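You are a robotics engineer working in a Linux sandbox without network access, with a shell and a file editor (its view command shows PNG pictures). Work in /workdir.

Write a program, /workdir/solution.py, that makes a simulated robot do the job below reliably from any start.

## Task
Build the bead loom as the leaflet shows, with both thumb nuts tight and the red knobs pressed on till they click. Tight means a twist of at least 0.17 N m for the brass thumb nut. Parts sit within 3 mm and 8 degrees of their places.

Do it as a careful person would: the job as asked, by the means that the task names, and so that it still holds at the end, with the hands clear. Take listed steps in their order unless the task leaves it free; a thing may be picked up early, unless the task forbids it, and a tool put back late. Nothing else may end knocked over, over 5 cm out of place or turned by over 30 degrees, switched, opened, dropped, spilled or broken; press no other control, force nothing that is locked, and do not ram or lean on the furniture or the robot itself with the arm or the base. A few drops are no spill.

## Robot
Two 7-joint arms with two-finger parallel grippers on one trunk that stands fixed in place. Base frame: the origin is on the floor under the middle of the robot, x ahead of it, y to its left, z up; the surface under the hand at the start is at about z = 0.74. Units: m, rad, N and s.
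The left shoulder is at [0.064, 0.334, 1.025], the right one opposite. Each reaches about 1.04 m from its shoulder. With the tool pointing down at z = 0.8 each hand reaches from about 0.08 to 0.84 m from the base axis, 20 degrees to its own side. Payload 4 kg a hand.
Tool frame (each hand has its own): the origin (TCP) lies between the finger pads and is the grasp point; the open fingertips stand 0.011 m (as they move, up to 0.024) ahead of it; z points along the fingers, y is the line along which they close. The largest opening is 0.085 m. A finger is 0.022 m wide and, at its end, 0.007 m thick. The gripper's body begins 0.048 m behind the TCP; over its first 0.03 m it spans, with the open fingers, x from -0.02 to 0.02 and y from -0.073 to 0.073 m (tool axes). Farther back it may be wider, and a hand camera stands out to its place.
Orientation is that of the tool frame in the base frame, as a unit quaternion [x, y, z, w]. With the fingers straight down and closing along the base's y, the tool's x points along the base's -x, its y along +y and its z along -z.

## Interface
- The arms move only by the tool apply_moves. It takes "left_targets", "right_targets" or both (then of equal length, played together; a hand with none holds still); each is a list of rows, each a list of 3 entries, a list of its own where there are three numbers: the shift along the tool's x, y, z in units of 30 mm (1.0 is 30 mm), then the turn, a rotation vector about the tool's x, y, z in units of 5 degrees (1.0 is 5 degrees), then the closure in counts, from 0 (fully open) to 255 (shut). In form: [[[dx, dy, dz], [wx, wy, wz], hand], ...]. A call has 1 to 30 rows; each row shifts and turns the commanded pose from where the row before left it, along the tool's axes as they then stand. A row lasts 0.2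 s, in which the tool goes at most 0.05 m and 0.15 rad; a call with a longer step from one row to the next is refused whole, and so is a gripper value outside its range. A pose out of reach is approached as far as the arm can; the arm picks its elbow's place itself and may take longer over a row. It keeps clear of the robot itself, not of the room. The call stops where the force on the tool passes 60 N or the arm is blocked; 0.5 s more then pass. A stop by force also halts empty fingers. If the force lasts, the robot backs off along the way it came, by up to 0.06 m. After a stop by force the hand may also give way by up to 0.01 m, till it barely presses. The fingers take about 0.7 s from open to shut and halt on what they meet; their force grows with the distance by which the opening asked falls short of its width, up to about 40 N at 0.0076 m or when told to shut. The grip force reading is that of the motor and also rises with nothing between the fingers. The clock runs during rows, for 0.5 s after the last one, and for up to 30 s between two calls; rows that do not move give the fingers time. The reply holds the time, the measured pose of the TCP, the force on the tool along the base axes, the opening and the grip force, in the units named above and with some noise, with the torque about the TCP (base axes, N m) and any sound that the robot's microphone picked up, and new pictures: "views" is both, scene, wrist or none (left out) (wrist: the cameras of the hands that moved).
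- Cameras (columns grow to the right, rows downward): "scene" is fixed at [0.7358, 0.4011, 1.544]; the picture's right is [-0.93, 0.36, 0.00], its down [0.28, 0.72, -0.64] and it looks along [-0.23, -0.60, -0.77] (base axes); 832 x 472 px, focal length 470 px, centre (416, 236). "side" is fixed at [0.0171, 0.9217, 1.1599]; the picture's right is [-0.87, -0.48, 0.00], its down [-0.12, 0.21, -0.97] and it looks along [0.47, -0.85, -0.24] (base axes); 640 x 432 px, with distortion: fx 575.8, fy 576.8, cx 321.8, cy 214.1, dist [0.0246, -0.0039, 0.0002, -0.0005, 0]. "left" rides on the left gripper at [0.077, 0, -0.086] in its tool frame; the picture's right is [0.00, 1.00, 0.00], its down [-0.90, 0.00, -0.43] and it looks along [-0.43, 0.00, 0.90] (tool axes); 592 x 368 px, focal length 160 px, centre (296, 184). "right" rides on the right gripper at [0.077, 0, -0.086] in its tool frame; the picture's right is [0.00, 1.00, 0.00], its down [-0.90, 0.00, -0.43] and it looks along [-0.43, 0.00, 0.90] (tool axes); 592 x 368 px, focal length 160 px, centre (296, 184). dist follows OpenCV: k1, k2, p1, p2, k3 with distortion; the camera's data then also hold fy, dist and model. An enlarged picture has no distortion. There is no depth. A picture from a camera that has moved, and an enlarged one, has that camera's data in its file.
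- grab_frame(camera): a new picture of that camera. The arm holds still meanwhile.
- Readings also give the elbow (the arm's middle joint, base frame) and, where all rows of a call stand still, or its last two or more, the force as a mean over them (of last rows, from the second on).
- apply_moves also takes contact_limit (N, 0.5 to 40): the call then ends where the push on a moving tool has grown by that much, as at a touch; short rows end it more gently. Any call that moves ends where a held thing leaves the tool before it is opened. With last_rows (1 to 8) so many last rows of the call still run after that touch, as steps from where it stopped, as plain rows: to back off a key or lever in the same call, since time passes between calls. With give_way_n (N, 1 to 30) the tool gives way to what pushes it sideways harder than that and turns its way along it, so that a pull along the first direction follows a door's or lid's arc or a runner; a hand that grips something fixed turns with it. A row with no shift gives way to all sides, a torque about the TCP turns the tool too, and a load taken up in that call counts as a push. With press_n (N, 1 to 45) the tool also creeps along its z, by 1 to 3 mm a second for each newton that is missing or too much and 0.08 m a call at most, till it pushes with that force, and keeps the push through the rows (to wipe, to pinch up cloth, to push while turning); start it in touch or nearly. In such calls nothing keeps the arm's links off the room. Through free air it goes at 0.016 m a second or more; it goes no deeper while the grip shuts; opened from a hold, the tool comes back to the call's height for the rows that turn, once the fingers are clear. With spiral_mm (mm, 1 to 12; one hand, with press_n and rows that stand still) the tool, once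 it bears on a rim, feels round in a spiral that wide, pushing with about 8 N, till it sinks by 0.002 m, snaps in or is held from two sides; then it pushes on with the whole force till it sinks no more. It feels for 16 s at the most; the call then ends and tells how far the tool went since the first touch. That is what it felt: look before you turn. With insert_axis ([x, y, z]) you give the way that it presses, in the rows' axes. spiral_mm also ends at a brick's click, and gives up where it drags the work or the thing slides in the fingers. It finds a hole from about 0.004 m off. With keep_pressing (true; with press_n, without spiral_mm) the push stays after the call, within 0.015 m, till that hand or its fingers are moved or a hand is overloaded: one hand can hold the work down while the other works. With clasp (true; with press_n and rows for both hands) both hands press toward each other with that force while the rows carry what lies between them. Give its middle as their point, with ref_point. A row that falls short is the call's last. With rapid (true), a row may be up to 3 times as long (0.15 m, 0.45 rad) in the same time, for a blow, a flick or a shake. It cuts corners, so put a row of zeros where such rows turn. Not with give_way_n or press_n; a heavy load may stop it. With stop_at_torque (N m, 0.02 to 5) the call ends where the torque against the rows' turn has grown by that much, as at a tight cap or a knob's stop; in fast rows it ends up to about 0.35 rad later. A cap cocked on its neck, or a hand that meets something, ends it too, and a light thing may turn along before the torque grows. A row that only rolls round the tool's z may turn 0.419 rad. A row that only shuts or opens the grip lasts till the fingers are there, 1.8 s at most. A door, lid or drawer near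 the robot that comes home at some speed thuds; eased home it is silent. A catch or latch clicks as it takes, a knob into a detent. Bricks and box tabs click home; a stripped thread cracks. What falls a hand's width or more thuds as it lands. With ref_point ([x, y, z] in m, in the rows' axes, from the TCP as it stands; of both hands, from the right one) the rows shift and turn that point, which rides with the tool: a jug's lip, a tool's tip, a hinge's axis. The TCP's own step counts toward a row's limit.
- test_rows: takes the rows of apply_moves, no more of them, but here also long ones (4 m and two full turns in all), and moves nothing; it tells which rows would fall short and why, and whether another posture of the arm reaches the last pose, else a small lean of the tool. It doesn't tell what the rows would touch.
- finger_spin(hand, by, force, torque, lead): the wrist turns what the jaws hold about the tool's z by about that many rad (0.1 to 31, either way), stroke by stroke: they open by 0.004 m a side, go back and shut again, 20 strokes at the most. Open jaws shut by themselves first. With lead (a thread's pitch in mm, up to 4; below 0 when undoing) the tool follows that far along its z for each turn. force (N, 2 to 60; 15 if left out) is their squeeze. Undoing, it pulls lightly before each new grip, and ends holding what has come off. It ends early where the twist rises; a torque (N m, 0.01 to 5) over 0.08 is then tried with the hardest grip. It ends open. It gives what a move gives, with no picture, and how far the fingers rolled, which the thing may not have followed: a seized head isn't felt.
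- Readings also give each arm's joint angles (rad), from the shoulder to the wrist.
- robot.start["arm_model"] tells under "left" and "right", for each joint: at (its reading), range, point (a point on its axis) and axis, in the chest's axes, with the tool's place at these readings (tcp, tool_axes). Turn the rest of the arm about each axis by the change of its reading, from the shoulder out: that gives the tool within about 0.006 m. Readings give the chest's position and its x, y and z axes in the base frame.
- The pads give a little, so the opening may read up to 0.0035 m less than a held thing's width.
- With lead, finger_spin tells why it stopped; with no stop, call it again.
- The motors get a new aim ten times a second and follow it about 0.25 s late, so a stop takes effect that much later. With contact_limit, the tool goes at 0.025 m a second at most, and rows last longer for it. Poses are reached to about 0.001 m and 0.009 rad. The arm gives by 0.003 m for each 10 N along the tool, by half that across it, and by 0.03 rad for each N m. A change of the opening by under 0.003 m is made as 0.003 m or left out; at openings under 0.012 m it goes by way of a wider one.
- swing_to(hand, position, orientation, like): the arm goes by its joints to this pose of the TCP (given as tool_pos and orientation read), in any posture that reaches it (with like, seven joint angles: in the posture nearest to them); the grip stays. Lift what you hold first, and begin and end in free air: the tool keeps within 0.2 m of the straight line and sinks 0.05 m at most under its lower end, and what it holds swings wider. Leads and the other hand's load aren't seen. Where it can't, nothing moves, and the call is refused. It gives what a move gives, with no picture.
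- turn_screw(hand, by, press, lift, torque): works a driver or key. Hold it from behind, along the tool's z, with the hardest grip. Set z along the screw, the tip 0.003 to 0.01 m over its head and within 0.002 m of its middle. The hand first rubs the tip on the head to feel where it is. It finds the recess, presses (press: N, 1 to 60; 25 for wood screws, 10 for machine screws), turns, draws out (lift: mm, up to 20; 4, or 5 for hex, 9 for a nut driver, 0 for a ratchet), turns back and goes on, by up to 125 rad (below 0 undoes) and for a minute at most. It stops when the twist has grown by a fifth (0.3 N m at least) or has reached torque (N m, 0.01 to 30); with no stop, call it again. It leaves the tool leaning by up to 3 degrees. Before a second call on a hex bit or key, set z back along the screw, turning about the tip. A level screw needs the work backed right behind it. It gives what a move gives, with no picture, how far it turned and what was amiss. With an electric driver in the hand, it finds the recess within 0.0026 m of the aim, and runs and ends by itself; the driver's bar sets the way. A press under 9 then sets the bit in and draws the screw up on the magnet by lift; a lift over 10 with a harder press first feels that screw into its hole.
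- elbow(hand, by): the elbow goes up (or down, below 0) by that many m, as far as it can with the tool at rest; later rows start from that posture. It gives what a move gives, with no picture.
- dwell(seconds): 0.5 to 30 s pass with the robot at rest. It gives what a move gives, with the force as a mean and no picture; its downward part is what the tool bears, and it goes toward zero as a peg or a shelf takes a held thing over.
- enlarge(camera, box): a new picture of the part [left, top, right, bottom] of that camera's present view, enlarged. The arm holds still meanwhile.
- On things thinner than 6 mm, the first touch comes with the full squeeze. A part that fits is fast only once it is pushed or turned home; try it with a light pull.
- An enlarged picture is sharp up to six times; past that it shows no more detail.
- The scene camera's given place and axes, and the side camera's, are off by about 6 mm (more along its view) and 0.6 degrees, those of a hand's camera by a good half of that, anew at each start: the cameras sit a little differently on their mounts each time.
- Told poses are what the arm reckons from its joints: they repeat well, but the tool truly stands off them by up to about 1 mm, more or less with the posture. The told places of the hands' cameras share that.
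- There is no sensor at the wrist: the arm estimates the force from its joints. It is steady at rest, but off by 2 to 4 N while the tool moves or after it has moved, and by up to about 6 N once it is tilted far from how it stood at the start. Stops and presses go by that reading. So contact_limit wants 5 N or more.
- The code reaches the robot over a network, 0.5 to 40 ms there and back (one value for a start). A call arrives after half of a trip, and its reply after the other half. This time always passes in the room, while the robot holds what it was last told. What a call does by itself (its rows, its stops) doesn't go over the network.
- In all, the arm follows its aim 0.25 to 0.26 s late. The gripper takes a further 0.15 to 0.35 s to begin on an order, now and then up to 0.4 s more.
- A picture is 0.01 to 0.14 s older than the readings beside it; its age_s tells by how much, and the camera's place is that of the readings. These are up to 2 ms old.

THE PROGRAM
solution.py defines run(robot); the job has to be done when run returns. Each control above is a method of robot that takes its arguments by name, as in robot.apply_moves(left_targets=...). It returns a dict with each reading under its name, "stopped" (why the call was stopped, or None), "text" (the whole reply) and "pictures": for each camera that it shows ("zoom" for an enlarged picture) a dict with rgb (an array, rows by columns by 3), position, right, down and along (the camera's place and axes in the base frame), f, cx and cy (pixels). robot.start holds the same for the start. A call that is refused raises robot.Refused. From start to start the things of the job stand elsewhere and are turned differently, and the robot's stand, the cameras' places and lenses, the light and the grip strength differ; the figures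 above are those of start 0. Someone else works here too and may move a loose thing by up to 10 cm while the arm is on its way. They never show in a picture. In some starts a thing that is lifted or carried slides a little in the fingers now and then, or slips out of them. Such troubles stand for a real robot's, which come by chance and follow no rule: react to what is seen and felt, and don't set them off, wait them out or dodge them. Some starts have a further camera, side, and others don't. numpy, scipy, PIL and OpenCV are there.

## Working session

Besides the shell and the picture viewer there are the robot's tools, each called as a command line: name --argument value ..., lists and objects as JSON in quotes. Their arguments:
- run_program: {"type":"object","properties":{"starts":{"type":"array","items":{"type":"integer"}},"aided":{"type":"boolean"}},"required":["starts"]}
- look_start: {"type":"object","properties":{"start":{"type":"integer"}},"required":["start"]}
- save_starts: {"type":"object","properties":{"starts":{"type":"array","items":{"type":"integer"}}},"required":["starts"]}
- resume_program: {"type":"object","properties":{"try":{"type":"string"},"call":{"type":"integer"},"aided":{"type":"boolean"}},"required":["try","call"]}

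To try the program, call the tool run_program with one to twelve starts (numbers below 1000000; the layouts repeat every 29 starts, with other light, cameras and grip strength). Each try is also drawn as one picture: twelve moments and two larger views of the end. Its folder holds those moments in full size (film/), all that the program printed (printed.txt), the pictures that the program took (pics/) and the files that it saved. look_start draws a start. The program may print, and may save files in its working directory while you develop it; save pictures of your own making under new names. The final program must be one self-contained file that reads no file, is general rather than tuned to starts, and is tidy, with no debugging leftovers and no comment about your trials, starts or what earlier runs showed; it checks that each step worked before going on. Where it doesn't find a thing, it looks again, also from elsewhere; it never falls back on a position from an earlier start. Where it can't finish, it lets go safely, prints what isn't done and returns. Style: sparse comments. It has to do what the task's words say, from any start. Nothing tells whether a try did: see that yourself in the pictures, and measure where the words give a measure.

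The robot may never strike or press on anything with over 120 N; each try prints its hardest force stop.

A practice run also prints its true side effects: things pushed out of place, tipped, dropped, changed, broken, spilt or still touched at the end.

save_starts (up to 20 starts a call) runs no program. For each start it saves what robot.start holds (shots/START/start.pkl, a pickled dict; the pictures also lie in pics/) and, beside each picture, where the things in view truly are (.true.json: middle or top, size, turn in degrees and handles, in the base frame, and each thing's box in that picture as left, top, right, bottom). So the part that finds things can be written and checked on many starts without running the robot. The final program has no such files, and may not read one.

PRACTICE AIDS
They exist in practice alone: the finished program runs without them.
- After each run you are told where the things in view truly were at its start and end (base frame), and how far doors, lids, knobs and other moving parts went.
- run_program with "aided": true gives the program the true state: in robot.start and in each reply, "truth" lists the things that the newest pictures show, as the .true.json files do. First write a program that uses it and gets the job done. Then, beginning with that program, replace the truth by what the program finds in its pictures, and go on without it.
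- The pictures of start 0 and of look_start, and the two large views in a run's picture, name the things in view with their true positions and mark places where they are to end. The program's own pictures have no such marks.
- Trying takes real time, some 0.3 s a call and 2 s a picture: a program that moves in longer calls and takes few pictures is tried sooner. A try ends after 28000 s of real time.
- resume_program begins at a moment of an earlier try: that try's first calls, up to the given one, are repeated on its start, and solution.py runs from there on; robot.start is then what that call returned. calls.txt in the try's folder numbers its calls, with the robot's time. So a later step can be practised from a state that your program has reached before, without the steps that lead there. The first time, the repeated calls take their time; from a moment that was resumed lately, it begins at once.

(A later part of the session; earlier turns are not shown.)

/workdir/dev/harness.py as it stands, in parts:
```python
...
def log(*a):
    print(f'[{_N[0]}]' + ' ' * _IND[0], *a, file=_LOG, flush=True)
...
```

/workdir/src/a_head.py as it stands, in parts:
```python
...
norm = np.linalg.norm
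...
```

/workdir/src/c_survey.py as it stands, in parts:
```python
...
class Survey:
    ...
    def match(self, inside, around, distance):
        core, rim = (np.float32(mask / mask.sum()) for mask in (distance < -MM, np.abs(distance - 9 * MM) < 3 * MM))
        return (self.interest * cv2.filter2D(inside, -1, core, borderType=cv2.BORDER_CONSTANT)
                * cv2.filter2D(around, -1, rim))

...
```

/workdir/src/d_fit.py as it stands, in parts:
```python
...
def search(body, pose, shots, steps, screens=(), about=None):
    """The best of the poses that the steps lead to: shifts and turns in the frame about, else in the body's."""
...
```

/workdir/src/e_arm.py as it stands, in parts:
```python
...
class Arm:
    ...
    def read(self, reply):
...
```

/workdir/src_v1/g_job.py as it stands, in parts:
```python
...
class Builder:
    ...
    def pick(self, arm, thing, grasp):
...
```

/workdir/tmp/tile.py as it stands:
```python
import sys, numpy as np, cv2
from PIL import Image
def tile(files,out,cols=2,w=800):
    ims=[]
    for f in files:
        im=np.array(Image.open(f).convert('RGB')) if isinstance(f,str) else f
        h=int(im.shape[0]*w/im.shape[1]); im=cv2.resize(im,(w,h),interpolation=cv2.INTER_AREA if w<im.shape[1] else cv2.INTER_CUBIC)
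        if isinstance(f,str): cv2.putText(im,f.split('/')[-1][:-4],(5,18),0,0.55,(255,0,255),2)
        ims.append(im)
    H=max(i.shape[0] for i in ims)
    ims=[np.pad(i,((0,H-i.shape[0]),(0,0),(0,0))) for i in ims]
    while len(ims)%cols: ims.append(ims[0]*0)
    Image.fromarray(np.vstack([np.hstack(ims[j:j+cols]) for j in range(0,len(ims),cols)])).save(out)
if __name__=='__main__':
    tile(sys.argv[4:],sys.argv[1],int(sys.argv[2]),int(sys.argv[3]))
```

View /workdir/tmp/o.jpg

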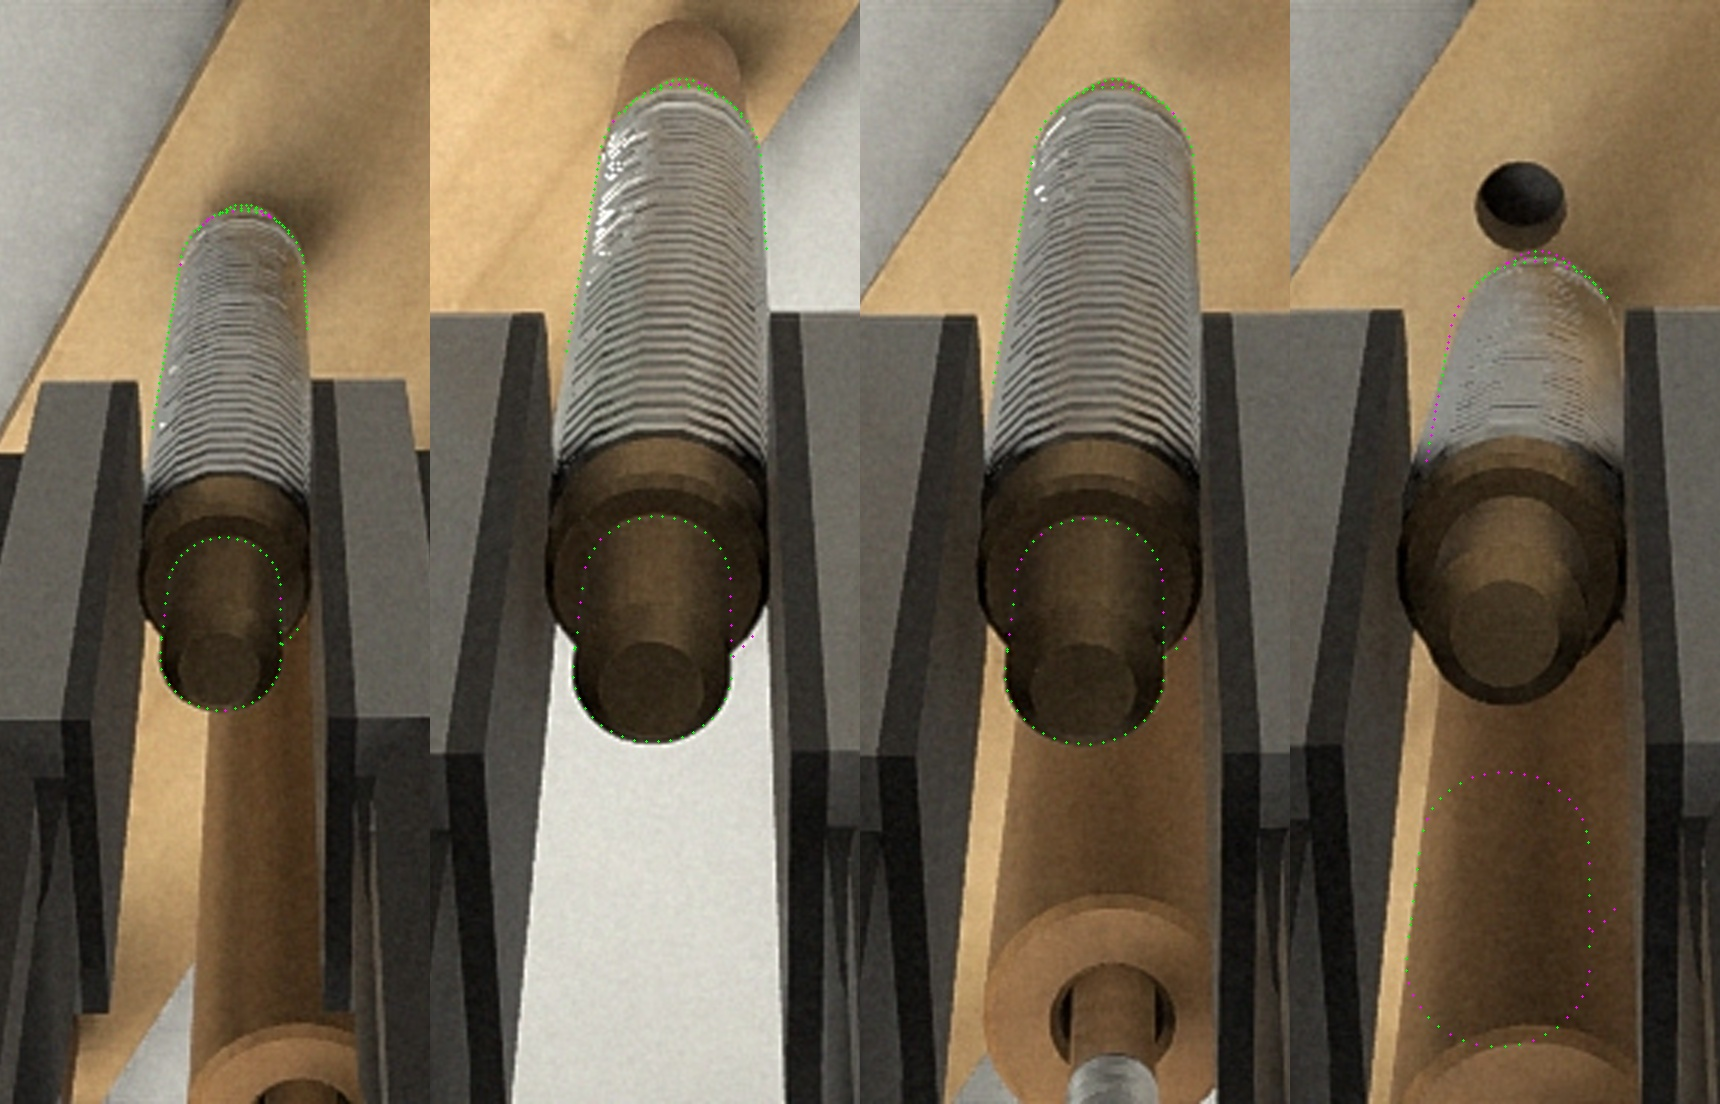

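```bash
cd /workdir; awk -F'[][]' '$2>=180 && $2<=260' runs/054_start139/log.txt | cut -c1-260 | head -70; ls runs/054_start139/film; ls runs/054_start139/*around*|head
```

```text
[180]   -> comb[ 482. -280.  792.]
[180] step roller -1
[180]  put_on roller -1
[180]   fetch roller
[180]    pick right roller[ 560. -379.  812.] (2.229,6.196,0,0,0.014,0.025)
[182]     inspect rack[ 617. -392.  750.] 10
[183]      fit rack #89 share 0.99 n 138 [ 616.  -392.5  740.3] yaw -13.6 ax [-0.  0.] d [-0.26  0.02 -0.04] [ 0.  0. -1.]
[185]     inspect roller[ 560. -379.  812.] 3
[186]      fit roller #90 share 0.72 n 228 [ 559.8 -379.   749.5] yaw -13.6 ax [-0. -0.] d [0.39 0.09 0.14] [ 0. -0.  0.]
[187]     settle [ 559.8 -379.   838.1] yaw -5.0 ax [0. 0.] .. 0.0006
[188]      miss [[0.2, 0.26, -0.08]] rot [-4. -2.  3.] F [ 0.9 -0.1  0.8]
[190]     in_hand [ 0.4 -0.  88.8] yaw 8.4 ax [-2. -0.] w 0.0236
[190]   placing [-109.   -5.    1.] yaw 0.0 ax [0. 0.]
[190]    -> [-109.   -5.    1.] yaw 40.0 ax [0. 0.]
[190]   line_up [-109.   -5.    1.] yaw 40.0 ax [0. 0.]
[191]    measure_held
[192]     fit roller #91 share 0.88 n 196 [372.3 -85.  894.4] yaw -35.3 ax [-2. -5.] d [-0.03  0.24 -0.41] [ 4.  1. -0.]
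[192]     fit roller #92 share 0.86 n 194 [372.8 -85.3 895.6] yaw -35.3 ax [-2. -5.] d [ 0.07  0.22 -0.41] [3. 1. 0.]
[192]     in_hand [ 0.4 -0.2 90.4] yaw 8.5 ax [-2.  4.] w 0.0236
[192]    measure_loom -0.109
[193]     fit bolted #93 share 0.99 n 151 [ 448.9 -212.   740.5] yaw -74.9 ax [-0. -0.] d [ 0.22 -0.12 -0.01] [0. 0. 2.]
[194]      > apply_moves {} ['heard: thud', 'stopped in row 2 (right hand): the held thing left the tool; the commanded pose is now the measured one'] t 321.0 [0.413, -0.1063, 0.9866] F [-0.2, 0.5, -0.7] T [-0.2, 0.0, 0.07] w 0.0
[194]    !!! Slipped the roller slipped out of the fingers
[194] take_in the roller slipped out of the 
[194] get_clear roller
[195] find roller[ 413. -106.  959.] 0
[195]  look_around .. 0.17
[196]     > apply_moves {} ['heard: thud, thud, thud'] t 325.9 [0.2151, -0.0899, 1.0294] F [-1.0, -0.4, 0.2] T [0.03, -0.26, 0.06] w 0.0852
[203]   truth
[203]  identify  roller[ 413. -106.  959.]
[203]   leads  roller[ 413. -106.  959.]
[203]     fit roller #95 share 0.39 n 481 [ 630.6 -291.5  752.4] yaw 111.3 ax [-290.  957.] d [ 0.15  1.33 -0.3 ] [15. -0.  0.]
[203]     fit roller #96 share 0.47 n 502 [ 623.  -293.8  752.1] yaw -80.5 ax [-231.  973.] d [ 0.36 -1.07 -0.7 ] [-4.  0.  0.]
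[203]     fit roller #97 share 0.37 n 525 [ 616.4 -293.1  752.1] yaw -77.3 ax [-188.  982.] d [ 0.42 -0.82  0.38] [-8.  0. -0.]
[203]     fit roller #98 share 0.33 n 505 [ 612.5 -301.9  753.6] yaw 112.1 ax [-186.  983.] d [-1.08 -0.46 -0.31] [-6. -0.  0.]
[203]     fit roller #99 share 0.35 n 533 [ 594.5 -173.2  752.1] yaw -78.8 ax [  92. -996.] d [ 0.36  1.2  -0.74] [25. -0.  0.]
[203]     fit roller #100 share 0.40 n 499 [ 593.8 -172.8  751.7] yaw -79.0 ax [ 191. -982.] d [ 0.83  0.24 -0.74] [ 5. -0. -0.]
[203]     fit roller #101 share 0.39 n 490 [ 594.1 -172.8  752.1] yaw -79.3 ax [ 196. -981.] d [ 0.42  0.42 -0.66] [16. -0. -0.]
[203]     fit roller #102 share 0.40 n 462 [ 594.1 -172.5  751.9] yaw -81.2 ax [ 296. -955.] d [ 0.62  0.18 -0.19] [ 8. -0. -0.]
[203]     fit roller #103 share 0.40 n 474 [ 627.7 -291.2  766.1] yaw -45.2 ax [-271.  957.] d [ 3.78  1.92 -0.45] [ 19. -36. -62.]
[203]     fit roller #104 share 0.38 n 489 [ 623.5 -287.9  781.5] yaw -56.8 ax [-223.  929.] d [-3.64  3.08 -0.22] [  37.   86. -100.]
[203]     fit roller #105 share 0.41 n 514 [ 612.4 -292.5  775.7] yaw -56.1 ax [-121.  957.] d [ 2.47 -0.08 -0.22] [  18.   52. -117.]
[203]     fit roller #106 share 0.39 n 520 [ 606.8 -293.5  775.1] yaw -80.8 ax [-107.  979.] d [-1.55  0.57 -0.14] [ 7. 32.  0.]
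[203]     fit roller #107 share 0.36 n 559 [ 595.7 -173.4  749.8] yaw -177.3 ax [  58. -998.] d [7.15 2.36 1.85] [  74. -209. -128.]
[203]     fit roller #108 share 0.39 n 507 [ 593.  -170.5  756.1] yaw 66.0 ax [ 206. -974.] d [5.16 0.82 1.88] [  3. -51.  69.]
[203]     fit roller #109 share 0.42 n 470 [ 594.4 -172.4  750.3] yaw -91.9 ax [ 258. -951.] d [ 1.33  0.71 -0.68] [ -4.  46. -48.]
[203]     fit roller #110 share 0.39 n 467 [ 594.5 -172.5  749.9] yaw -65.4 ax [ 245. -937.] d [1.79 0.74 0.3 ] [ 21. -36.  44.]
[203]     -> (0.1618,roller[ 609. -233.  752.][-0.23  0.97 -0.  ])
[203]     fit roller #111 share 0.31 n 556 [ 620.2 -272.5  752.7] yaw -72.5 ax [-178.  984.] d [-0.23  1.45  0.07] [18.  0. -0.]
[203]     fit roller #112 share 0.39 n 482 [ 630.6 -291.3  752.6] yaw 106.3 ax [-293.  956.] d [-0.08  1.08 -0.67] [11. -0. -0.]
[203]     fit roller #113 share 0.35 n 526 [ 613.5 -294.6  752.8] yaw 100.7 ax [-160.  987.] d [-0.34  0.41 -0.06] [ 4. -0.  0.]
[203]     fit roller #114 share 0.35 n 529 [ 613.3 -295.2  752.8] yaw -116.3 ax [-206.  979.] d [-0.3   0.1   0.61] [6. 0. 0.]
[203]     fit roller #115 share 0.31 n 555 [ 581.4 -165.6  752. ] yaw -67.0 ax [ 315. -949.] d [0.49 1.65 0.85] [20. -0.  0.]
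[203]     fit roller #116 share 0.35 n 555 [ 582.7 -166.1  752.1] yaw -62.7 ax [ 303. -953.] d [0.45 0.99 0.6 ] [17. -0.  0.]
[203]     fit roller #117 share 0.25 n 505 [ 601.6 -169.   752.4] yaw 98.8 ax [ 104. -995.] d [ 0.15  0.82 -0.5 ] [13.  0. -0.]
[203]     fit roller #118 share 0.33 n 466 [ 602.  -171.3  752.2] yaw 106.8 ax [ 180. -984.] d [0.28 0.01 0.12] [ 0.  0. -0.]
[203]     fit roller #119 share 0.36 n 561 [ 628.7 -274.3  731. ] yaw 120.1 ax [-222.  968.] d [26.81 -7.7  -1.49] [ -48. -191.   40.]
[203]     fit roller #120 share 0.38 n 467 [ 625.6 -288.7  779.5] yaw -67.7 ax [-264.  946.] d [-8.66  3.13 -0.66] [ 36. 119. -20.]
[203]     fit roller #121 share 0.37 n 524 [ 619.9 -276.8  749.7] yaw 82.7 ax [-301.  930.] d [-1.51 -1.18  0.36] [-18.   1. -89.]
[203]     fit roller #122 share 0.32 n 567 [ 609.1 -280.6  739.7] yaw 91.4 ax [-200.  944.] d [ 7.96 -2.16 -2.71] [-11. -51. -50.]
[203]     fit roller #123 share 0.35 n 555 [ 584.  -166.   751.4] yaw -127.0 ax [ 267. -958.] d [6.96 3.   2.55] [  19.   36. -140.]
[203]     fit roller #124 share 0.37 n 575 [ 585.7 -167.5  742.9] yaw -115.8 ax [ 247. -945.] d [0.87 1.54 0.58] [  22.    1. -181.]
[203]     fit roller #125 share 0.33 n 496 [ 600.7 -160.1  755.6] yaw -88.9 ax [  76. -979.] d [8.9  2.02 1.41] [  41. -189.  -15.]
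[203]     fit roller #126 share 0.30 n 461 [ 604.9 -174.1  747. ] yaw 158.5 ax [ 196. -977.] d [11.55  3.81  6.4 ] [  39. -135. -117.]
[203]     -> (0.1544,roller[ 612. -232.  753.][-0.29  0.96  0.  ])
[203]     fit roller #127 share 0.50 n 418 [ 630.  -305.4  752.3] yaw -80.1 ax [-227.  974.] d [0.16 0.89 0.86] [-0.  0.  0.]
[203]     fit roller #128 share 0.42 n 503 [ 622.6 -293.2  752.4] yaw 104.3 ax [-226.  974.] d [ 0.06 -1.25 -0.23] [-15.  -0.   0.]
[203]     fit roller #129 share 0.41 n 512 [ 618.6 -294.8  753.1] yaw 102.5 ax [-217.  976.] d [-0.55 -0.   -0.22] [-6. -0.  0.]
[203]     fit roller #130 share 0.40 n 268 [ 626.  -343.7  752.5] yaw 100.5 ax [-226.  974.] d [ 0.02 -1.93  0.91] [-15.  -0.  -0.]
[203]     fit roller #131 share 0.35 n 516 [ 589.  -175.5  752.7] yaw -120.7 ax [ 180. -984.] d [-0.2  -0.65 -0.05] [-16.  -0.  -0.]
00_0s.png
01_24s.png
02_66s.png
03_135s.png
04_179s.png
05_223s.png
06_280s.png
07_366s.png
08_507s.png
09_758s.png
10_978s.png
11_1189s.png
runs/054_start139/dbg_094_around_c203.jpg
runs/054_start139/dbg_1003_around_c415.jpg
runs/054_start139/dbg_1028_around_c432.jpg
runs/054_start139/dbg_1183_around_c440.jpg
runs/054_start139/dbg_1224_around_c450.jpg
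runs/054_start139/dbg_1265_around_c458.jpg
runs/054_start139/dbg_1412_around_c495.jpg
runs/054_start139/dbg_1419_around_c503.jpg
runs/054_start139/dbg_1444_around_c511.jpg
runs/054_start139/dbg_217_around_c211.jpg
```

```bash
cd /workdir/runs/054_start139; python3 ../../tmp/tile.py /workdir/tmp/o.jpg 2 850 film/06* film/07* dbg_094* film/11*
```

```text
(no output)
```

View /workdir/tmp/o.jpg

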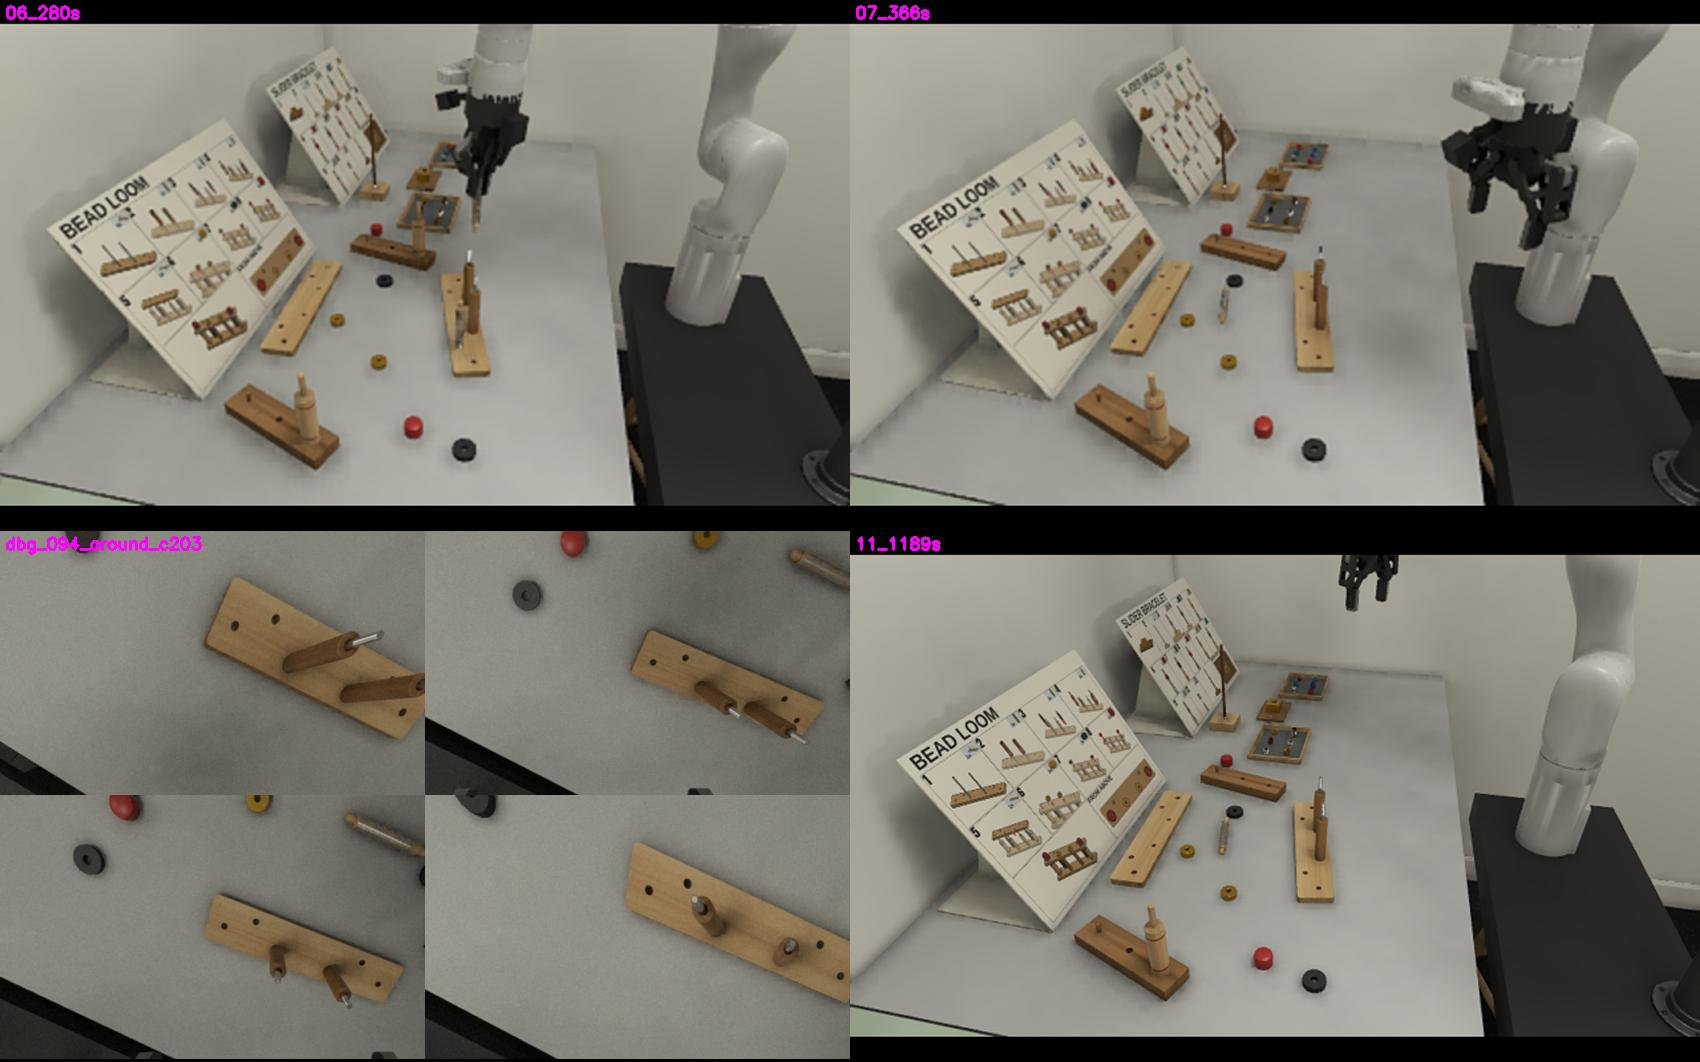

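```bash
cd /workdir; cat tmp/slips.py; cat > tmp/slips2.py <<'E'
import glob,re,sys,numpy as np
for f in sorted(glob.glob('/workdir/runs/0[2-9]*/log.txt')):
    L=open(f).read().split('\n'); pick=None; stage=''
    for i,l in enumerate(L):
        m=re.match(r'\[(\d+)\] +(pick|line_up|set_down|slide_home|measure_loom|sight|settle)\b(.*)',l)
        if m:
            stage=m[2]
            if m[2]=='pick': pick=re.search(r'(\w+)\[(.*?)\]',m[3])
        if 'the held thing left' in l:
            p=re.search(r"\] t \S+ \[(.*?)\]",l); p=np.array(eval(p[1]))*1000
            nxt=None
            for k in L[i:]:
                if 'not found' in k: nxt='NOT FOUND'; break
                q=re.search(r'right_way_round +(\w+)\[(.*?)\](\[.*?\])?',k)
                if q: e=np.array(q[2].split(),float); nxt='%4.0f mm away %s'%(np.linalg.norm((e-p)[:2]),q[3] or ''); break
            s=np.array(pick[2].split(),float)
            print(f.split('/')[-2],pick[1],'after',stage,'tcp z %.0f'%(p[2]-740),'from pick %.0f'%np.linalg.norm((p-s)[:2]),'->',nxt)
E
python3 tmp/slips2.py
```

```text
import sys,re,glob
for f in sorted(sum((glob.glob(f'/workdir/runs/{p}*/log.txt') for p in sys.argv[1:]),[])):
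    picks=[]
    for l in open(f):
        m=re.match(r'\[(\d+)\] +pick (\w+) (\w+)\[.*\(([^,]+),([^,]+),([^,]+),',l)
        if m: picks.append([m[2][0]*(m[2]=='left')+m[3][:2],float(m[6]),''])
        elif 'held thing left' in l and picks: picks[-1][2]='!r'+(re.search(r'row (\d+)',l) or '  ')[1]+'z'+re.search(r' t \S+ \[\S+ \S+ (\S+)\]',l)[1][2:4]
        elif 'Slipped' in l and picks and not picks[-1][2]: picks[-1][2]='!'
    print(f.split('/')[-2],' '.join(k+('%.1f'%a if abs(a)>.3 else '')+s for k,a,s in picks))
023_start1 nut after settle tcp z 54 from pick 4 -> None
023_start10 plain after settle tcp z 45 from pick 4 -> None
023_start2 disc after line_up tcp z 115 from pick 218 -> None
023_start7 nut after settle tcp z 52 from pick 3 -> NOT FOUND
029_start28 nut after line_up tcp z 172 from pick 11 -> None
030_start10 roller after measure_loom tcp z 136 from pick 154 ->   83 mm away [ 0.99 -0.15  0.  ]
030_start19 roller after measure_loom tcp z 165 from pick 278 ->  181 mm away [ 0.07 -1.    0.  ]
030_start19 nut after settle tcp z 51 from pick 2 ->   10 mm away [-0.93  0.37 -0.  ]
030_start19 nut after settle tcp z 51 from pick 5 ->    5 mm away [-0.91  0.41 -0.  ]
030_start20 plain after settle tcp z 45 from pick 5 ->    1 mm away 
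030_start21 spacer after line_up tcp z 233 from pick 272 ->   63 mm away 
030_start21 roller after line_up tcp z 242 from pick 245 ->  154 mm away [-0.89 -0.45 -0.  ]
030_start21 roller after line_up tcp z 232 from pick 68 ->   80 mm away [-0.49  0.87  0.  ]
030_start23 nut after line_up tcp z 135 from pick 0 ->    5 mm away [ 0.  0. -1.]
030_start4 knob after set_down tcp z 52 from pick 294 ->  141 mm away 
035_start4 disc after set_down tcp z 57 from pick 250 ->   31 mm away 
036_start12 nut after line_up tcp z 186 from pick 10 ->   36 mm away 
036_start12 knob after set_down tcp z 129 from pick 181 ->   90 mm away 
036_start25 nut after line_up tcp z 157 from pick 1 ->   13 mm away [ 0. -0. -1.]
039_start8 knob after settle tcp z 174 from pick 112 ->    1 mm away 
043_start61 disc after line_up tcp z 136 from pick 1 ->    3 mm away 
043_start65 spacer after line_up tcp z 234 from pick 273 ->  177 mm away [-1.    0.07 -0.  ]
043_start65 plain after settle tcp z 58 from pick 1 ->    3 mm away 
043_start67 knob after settle tcp z 173 from pick 126 ->    1 mm away 
043_start70 roller after line_up tcp z 238 from pick 196 ->  251 mm away [-0.47  0.88  0.  ]
043_start70 nut after settle tcp z 45 from pick 0 ->    2 mm away 
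043_start77 knob after settle tcp z 64 from pick 4 ->    9 mm away 
046_start117 comb after measure_loom tcp z 244 from pick 288 ->   75 mm away [ 0.96  0.29 -0.  ]
046_start117 comb after measure_loom tcp z 232 from pick 403 ->  141 mm away [-0.38  0.92 -0.  ]
046_start117 plain after line_up tcp z 151 from pick 1 ->    1 mm away 
046_start122 nut after settle tcp z 49 from pick 1 ->    4 mm away 
046_start124 plain after line_up tcp z 181 from pick 35 ->   43 mm away 
048_start125 nut after line_up tcp z 144 from pick 1 ->   19 mm away [-0.12  0.99  0.  ]
051_start133 plain after line_up tcp z 174 from pick 169 ->   25 mm away 
051_start133 plain after line_up tcp z 148 from pick 16 ->   18 mm away 
051_start133 knob after line_up tcp z 178 from pick 148 -> NOT FOUND
051_start134 plain after settle tcp z 45 from pick 0 ->    2 mm away 
054_start139 roller after measure_loom tcp z 247 from pick 310 -> NOT FOUND
054_start143 comb after line_up tcp z 212 from pick 64 ->   43 mm away [-0.59  0.81 -0.  ]
054_start143 nut after line_up tcp z 166 from pick 1 ->    3 mm away 
054_start143 nut after line_up tcp z 173 from pick 95 ->   39 mm away [-0.  0. -1.]
054_start144 disc after set_down tcp z 100 from pick 189 ->    5 mm away [-0. -0. -1.]
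054_start144 knob after line_up tcp z 140 from pick 3 ->   27 mm away [ 0. -0. -1.]
054_start144 knob after set_down tcp z 158 from pick 12 ->   26 mm away [ 0.06  0.02 -1.  ]
```

```bash
cd /workdir; awk -F'[][]' '$2>=719 && $2<=766' runs/054_start154/log.txt | grep -v ' fit ' | cut -c1-200 | head -60; grep -A22 -m1 'set_scenery\|     *plain \[\|     *bolted \[' runs/054_start154/log.txt | grep -v fit | cut -c1-100 | head -20
```

```text
[719]   -> disc[ 616. -278.  849.]
[719] step disc 1
[719]  put_on disc 1
[719]   fetch disc
[719]    ferry disc[ 855. -480.  745.] 
[719]     pick right disc[ 855. -480.  745.] (13.9,0.3491,0.6,0,0.007,0.0025)
[721]      inspect disc[ 855. -480.  745.] 10
[724]      inspect disc[ 855. -479.  745.] 3
[725]       !!! Lost the ratchet disc is not where it was
[725] take_in the ratchet disc is not where 
[725] get_clear disc
[726] find disc[ 855. -479.  745.] 0
[726]  look_around .. 0.17
[734]   truth
[734]  identify  disc[ 855. -479.  745.]
[734]   leads  disc[ 855. -479.  745.]
[734]     -> (0.8365,disc[ 855. -480.  745.][-0. -0. -1.])
[734]     -> (0,disc[ 872. -426.  756.][-0.48  0.88  0.  ])
[734]     -> (0.1101,disc[ 899. -428.  756.][-0.53  0.85  0.  ])
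[734]     -> (0.2657,disc[ 933. -328.  756.][-0.88  0.47 -0.  ])
[734]     -> (0.09438,disc[ 917. -430.  756.][-0.69  0.72  0.  ])
[734]     -> (0,disc[1001. -486.  756.][ 0.88  0.47 -0.  ])
[734]     -> (0.09032,disc[ 977. -582.  756.][-0.97  0.26 -0.  ])
[734]     -> (0.02453,disc[ 949. -506.  756.][-0.86  0.51  0.  ])
[734]     -> (0.2499,disc[ 857. -492.  757.][0.97 0.26 0.  ])
[734]     -> (0.21,disc[ 855. -435.  756.][0.72 0.7  0.  ])
[734]     -> (0.04424,disc[ 952. -490.  756.][0.97 0.24 0.  ])
[734]     -> (0.3213,disc[ 853. -469.  756.][-0.25  0.97  0.  ])
[734]     -> (0.2915,disc[ 866. -481.  756.][-0.97  0.26  0.  ])
[734]     -> (0,disc[ 400. -245.  849.])
[734]   look_around .. 0.11
[742]    truth
[742]    -> (0.7292,disc[ 855. -479.  745.][-0. -0. -1.])
[742]   right_way_round  disc[ 855. -479.  745.][-0. -0. -1.] 
[742]    -> disc[ 855. -479.  745.]
[742]   -> True
[742] step disc 1
[742]  put_on disc 1
[742]   fetch disc
[742]    ferry disc[ 855. -479.  745.] 
[742]     pick right disc[ 855. -479.  745.] (14.4,0.3491,0.7,0,0.007,0.0025)
[744]      inspect disc[ 855. -479.  745.] 10
[747]      inspect disc[ 855. -479.  745.] 3
[748]       !!! Lost the ratchet disc is not where it was
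[748] take_in the ratchet disc is not where 
[748] get_clear None
[749] find disc[ 855. -479.  745.] 0.03
[749]  look_around .. 0.17
[757]   truth
[757]  identify  disc[ 855. -479.  745.]
[757]   leads  disc[ 855. -479.  745.]
[757]     -> (0.2048,disc[ 977. -613.  756.][-0.97  0.26 -0.  ])
[757]     -> (0.5676,disc[ 948. -451.  744.])
[757]     -> (0.146,disc[ 981. -596.  756.][0.73 0.69 0.  ])
[757]     -> (0.1991,disc[ 976. -464.  756.][-0.24  0.97 -0.  ])
[757]     -> (0.2475,disc[ 934. -457.  756.][ 0.96  0.29 -0.  ])
[757]     -> (0.1523,disc[ 979. -635.  756.][-0.88  0.47  0.  ])
[757]     -> (0.1482,disc[ 981. -581.  756.][0.72 0.7  0.  ])
[757]     -> (0.4876,disc[ 948. -451.  744.][-0.06 -0.   -1.  ])
[757]     -> (0.02841,disc[ 955. -507.  756.][1.   0.04 0.  ])
[55]      plain [ 697.4 -185.6  740.3] yaw 88.9 ax [0. 0.]
[55]      bolted [ 504.  -264.4  740.3] yaw 173.8 ax [ 0. -0.]
[55]      rack [625.   25.  740.3] yaw 30.3 ax [0. 0.]
[55]      spacer [675.1  54.3 760.3] yaw 30.3 ax [0. 0.]
[55]      comb [625.   25.  749.3] yaw 30.3 ax [0. 0.]
[55]      roller [574.9  -4.3 749.3] yaw 30.3 ax [0. 0.]
[55]      rack [ 665.  -385.   740.3] yaw 9.1 ax [0. 0.]
[55]      spacer [ 722.3 -375.8  760.3] yaw 9.1 ax [0. 0.]
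[55]      comb [ 665.  -385.   749.3] yaw 9.1 ax [0. 0.]
[55]      roller [ 607.7 -394.2  749.3] yaw 9.1 ax [0. 0.]
[55]      nut [ 503.2 -392.5  740.3] yaw -0.0 ax [0. 0.]
[55]      nut [397.1 -63.6 740.3] yaw -0.0 ax [0. 0.]
[55]      disc [717.  120.2 740.3] yaw -0.0 ax [0. 0.]
[55]      disc [ 855.4 -479.9  740.3] yaw 0.1 ax [0. 0.]
[55]      knob [ 614.5 -138.6  740.3] yaw 0.0 ax [0. 0.]
[55]      knob [ 552.8 -128.9  740.3] yaw 0.0 ax [0. 0.]
[55] step spacer -1
[55]  put_on spacer -1
[55]   fetch spacer
[55]    pick right spacer[ 722. -376.  800.] (2.229,6.196,0,0,0.014,0.025)
```

```bash
cd /workdir; awk -F'[][]' '$2>=870 && $2<=1215' runs/054_start144/log.txt | grep -v ' fit \|leads\|identify\|truth\|look_around\|-> (\|settle\|miss\|inspect' | cut -c1-170 | head -120
```

```text
[870]   -> disc[562. -29. 849.]
[870] step knob -1
[870]  put_on knob -1
[870]   fetch knob
[870]    pick right knob[ 857. -432.  750.] (5.304,6.196,0.375,0,0.014,0.01)
[881]     in_hand [-7.7 -0.  29.4] yaw -6.9 ax [368.   0.] w 0.0251
[881]   placing [-109.   -5.  115.] yaw 0.0 ax [0. 0.]
[881]    -> [-109.   -5.  115.] yaw -100.0 ax [0. 0.]
[881]   line_up [-109.   -5.  115.] yaw -100.0 ax [0. 0.]
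[882]      > apply_moves {} ['stopped in row 4 (right hand): the held thing left the tool; the commanded pose is now the measured one'] t 1397.0 [0.8538, -0.4318, 0.8798]
[882]    !!! Slipped the knob slipped out of the fingers
[882] take_in the knob slipped out of the fi
[882] get_clear knob
[883] find knob[ 857. -432.  860.] 0
[899]   right_way_round  knob[ 843. -407.  751.][ 0. -0. -1.] 
[899]    -> knob[ 843. -407.  751.][ 0. -0. -1.]
[899]   -> True
[899] step knob -1
[899]  put_on knob -1
[899]   fetch knob
[899]    ferry knob[ 843. -407.  751.][ 0. -0. -1.] 
[899]     -> False
[899]    drag knob[ 843. -407.  751.][ 0. -0. -1.]
[899]     topple_way knob[ 843. -407.  751.][ 0. -0. -1.]
[899]      -> ..
[899]     fingertips_on .. ..
[899]      -> [ 846.5 -407.5  787. ] yaw -5.0 ax [294. -26.]
[913]     find knob[ 843. -457.  751.][ 0. -0. -1.]
[929]       right_way_round  knob[ 842. -457.  750.][ 0. -0. -1.] 
[929]        -> knob[ 842. -457.  750.][ 0. -0. -1.]
[929]       -> True
[929]     -> True
[929]    ferry knob[ 842. -457.  750.][ 0. -0. -1.] 
[929]     -> False
[929]    drag knob[ 842. -457.  750.][ 0. -0. -1.]
[929]     topple_way knob[ 842. -457.  750.][ 0. -0. -1.]
[929]      -> ..
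[929]     fingertips_on .. ..
[929]      -> [ 845.8 -457.2  786.4] yaw -10.0 ax [291. -51.]
[942]     find knob[ 842. -507.  751.][ 0. -0. -1.]
[943]         > apply_moves {} ['heard: thud'] t 1561.8 [0.6415, -0.3384, 1.0303] F [0.3, 0.9, 1.2] T [-0.22, 0.14, 0.05] w 0.0853
[958]       right_way_round  knob[ 851. -450.  751.][ 0. -0. -1.] 
[958]        -> knob[ 851. -450.  751.][ 0. -0. -1.]
[958]       -> True
[958]     -> True
[958]    ferry knob[ 851. -450.  751.][ 0. -0. -1.] 
[958]     -> False
[958]    drag knob[ 851. -450.  751.][ 0. -0. -1.]
[958]     topple_way knob[ 851. -450.  751.][ 0. -0. -1.]
[958]      -> ..
[958]     fingertips_on .. ..
[958]      -> [ 854.7 -450.9  786.8] yaw -10.0 ax [291. -51.]
[972]     find knob[ 851. -501.  751.][ 0. -0. -1.]
[988]       right_way_round  knob[ 896. -406.  750.][ 0. -0. -1.] 
[988]        -> knob[ 896. -406.  750.][ 0. -0. -1.]
[988]       -> True
[988]     -> True
[988]    ferry knob[ 896. -406.  750.][ 0. -0. -1.] ()
[988]     -> False
[988]    drag knob[ 896. -406.  750.][ 0. -0. -1.]
[988]     topple_way knob[ 896. -406.  750.][ 0. -0. -1.]
[988]      -> ..
[988]     fingertips_on .. ..
[988]      -> [ 891.9 -408.2  786. ] yaw 30.0 ax [489. 282.]
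[1002]     find knob[ 895. -456.  750.][ 0. -0. -1.]
[1003]         > apply_moves {} ['heard: thud'] t 1697.5 [0.6405, -0.2961, 1.0309] F [-0.6, 0.3, 0.5] T [-0.06, 0.18, 0.25] w 0.0853
[1018]       right_way_round  knob[ 910. -481.  751.][ 0. -0. -1.] 
[1018]        -> knob[ 910. -481.  751.][ 0. -0. -1.]
[1018]       -> True
[1018]     -> True
[1018]    ferry knob[ 910. -481.  751.][ 0. -0. -1.] 
[1018]     -> False
[1018]    drag knob[ 910. -481.  751.][ 0. -0. -1.]
[1018]     topple_way knob[ 910. -481.  751.][ 0. -0. -1.]
[1018]      -> ..
[1018]     fingertips_on .. ..
[1018]      -> [ 906.  -479.2  786.4] yaw -20.0 ax [ 531. -193.]
[1031]     find knob[ 910. -431.  751.][ 0. -0. -1.]
[1047]       right_way_round  knob[ 908. -430.  751.] 
[1047]        -> knob[ 908. -430.  751.][ 0. -0. -1.]
[1047]       -> True
[1047]     -> True
[1047]    ferry knob[ 908. -430.  751.][ 0. -0. -1.] 
[1047]     -> False
[1047]    drag knob[ 908. -430.  751.][ 0. -0. -1.]
[1047]     topple_way knob[ 908. -430.  751.][ 0. -0. -1.]
[1047]      -> ..
[1047]     fingertips_on .. ..
[1047]      -> [ 903.7 -430.8  786.6] yaw 15.0 ax [545. 146.]
[1061]     find knob[ 908. -480.  751.][ 0. -0. -1.]
[1077]       right_way_round  knob[ 907. -479.  751.][ 0. -0. -1.] 
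[1077]        -> knob[ 907. -479.  751.][ 0. -0. -1.]
[1077]       -> True
[1077]     -> True
[1077]    !!! Lost the knob cannot be picked up
[1077] take_in the knob cannot be picked up
[1077] get_clear None
[1078] find knob[ 907. -479.  751.][ 0. -0. -1.] 0.03
[1094]   right_way_round  knob[ 907. -479.  752.] 
[1094]    -> knob[ 907. -479.  751.][ 0. -0. -1.]
[1094]   -> True
[1094] step knob -1
[1094]  put_on knob -1
[1094]   fetch knob
[1094]    ferry knob[ 907. -479.  751.][ 0. -0. -1.] 
[1094]     -> False
[1094]    drag knob[ 907. -479.  751.][ 0. -0. -1.]
[1094]     topple_way knob[ 907. -479.  751.][ 0. -0. -1.]
[1094]      -> ..
[1094]     fingertips_on .. ..
[1094]      -> [ 905.4 -478.2  787.4] yaw -20.0 ax [ 451. -164.]
[1108]     find knob[ 907. -429.  751.][ 0. -0. -1.]
[1124]       right_way_round  knob[ 907. -429.  750.][ 0. -0. -1.] 
[1124]        -> knob[ 907. -429.  750.][ 0. -0. -1.]
[1124]       -> True
[1124]     -> True
[1124]    ferry knob[ 907. -429.  750.][ 0. -0. -1.] 
[1124]     -> False
[1124]    drag knob[ 907. -429.  750.][ 0. -0. -1.]
[1124]     topple_way knob[ 907. -429.  750.][ 0. -0. -1.]
```

```bash
cd /workdir; awk -F'[][]' '($2>=719 && $2<=726) || ($2>=742 && $2<=750)' runs/054_start154/log.txt | grep -v '^.742.*fit' | cut -c1-230; cd runs/054_start154; ls dbg*c72[25]* dbg*c74[58]* dbg*around*; python3 ../../tmp/tile.py /workdir/tmp/o.jpg 2 850 dbg*c72[25]* dbg*c74[58]* dbg*around_c742* dbg*around_c765*
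```

```text
[719]   -> disc[ 616. -278.  849.]
[719] step disc 1
[719]  put_on disc 1
[719]   fetch disc
[719]    ferry disc[ 855. -480.  745.] 
[719]     pick right disc[ 855. -480.  745.] (13.9,0.3491,0.6,0,0.007,0.0025)
[721]      inspect disc[ 855. -480.  745.] 10
[722]       fit disc #184 share 0.64 n 86 [ 855.1 -479.3  740.2] yaw 0.1 ax [-0. -0.] d [-0.09  0.1  -0.06] [ 0. -0.  0.]
[724]      inspect disc[ 855. -479.  745.] 3
[725]       fit disc #185 share 0.16 n 86 [ 855.1 -479.2  740.2] yaw 0.6 ax [-0. -0.] d [ 0.17  0.28 -0.04] [ 0. -0.  8.]
[725]       !!! Lost the ratchet disc is not where it was
[725] take_in the ratchet disc is not where 
[725] get_clear disc
[726] find disc[ 855. -479.  745.] 0
[726]  look_around .. 0.17
[742]    truth
[742]    -> (0.7292,disc[ 855. -479.  745.][-0. -0. -1.])
[742]   right_way_round  disc[ 855. -479.  745.][-0. -0. -1.] 
[742]    -> disc[ 855. -479.  745.]
[742]   -> True
[742] step disc 1
[742]  put_on disc 1
[742]   fetch disc
[742]    ferry disc[ 855. -479.  745.] 
[742]     pick right disc[ 855. -479.  745.] (14.4,0.3491,0.7,0,0.007,0.0025)
[744]      inspect disc[ 855. -479.  745.] 10
[745]       fit disc #413 share 0.56 n 86 [ 855.1 -479.1  740.3] yaw -0.3 ax [0. 0.] d [-0.24  0.5  -0.04] [-0.  0.  0.]
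[747]      inspect disc[ 855. -479.  745.] 3
[748]       fit disc #414 share 0.06 n 81 [ 858.1 -481.7  740.3] yaw -0.3 ax [0. 0.] d [-0.3  -0.28 -0.  ] [-0.  0. -0.]
[748]       !!! Lost the ratchet disc is not where it was
[748] take_in the ratchet disc is not where 
[748] get_clear None
[749] find disc[ 855. -479.  745.] 0.03
[749]  look_around .. 0.17
dbg_184_disc_c722.jpg
dbg_185_disc_c725.jpg
dbg_186_around_c734.jpg
dbg_396_around_c742.jpg
dbg_413_disc_c745.jpg
dbg_414_disc_c748.jpg
dbg_415_around_c757.jpg
dbg_578_around_c765.jpg
```

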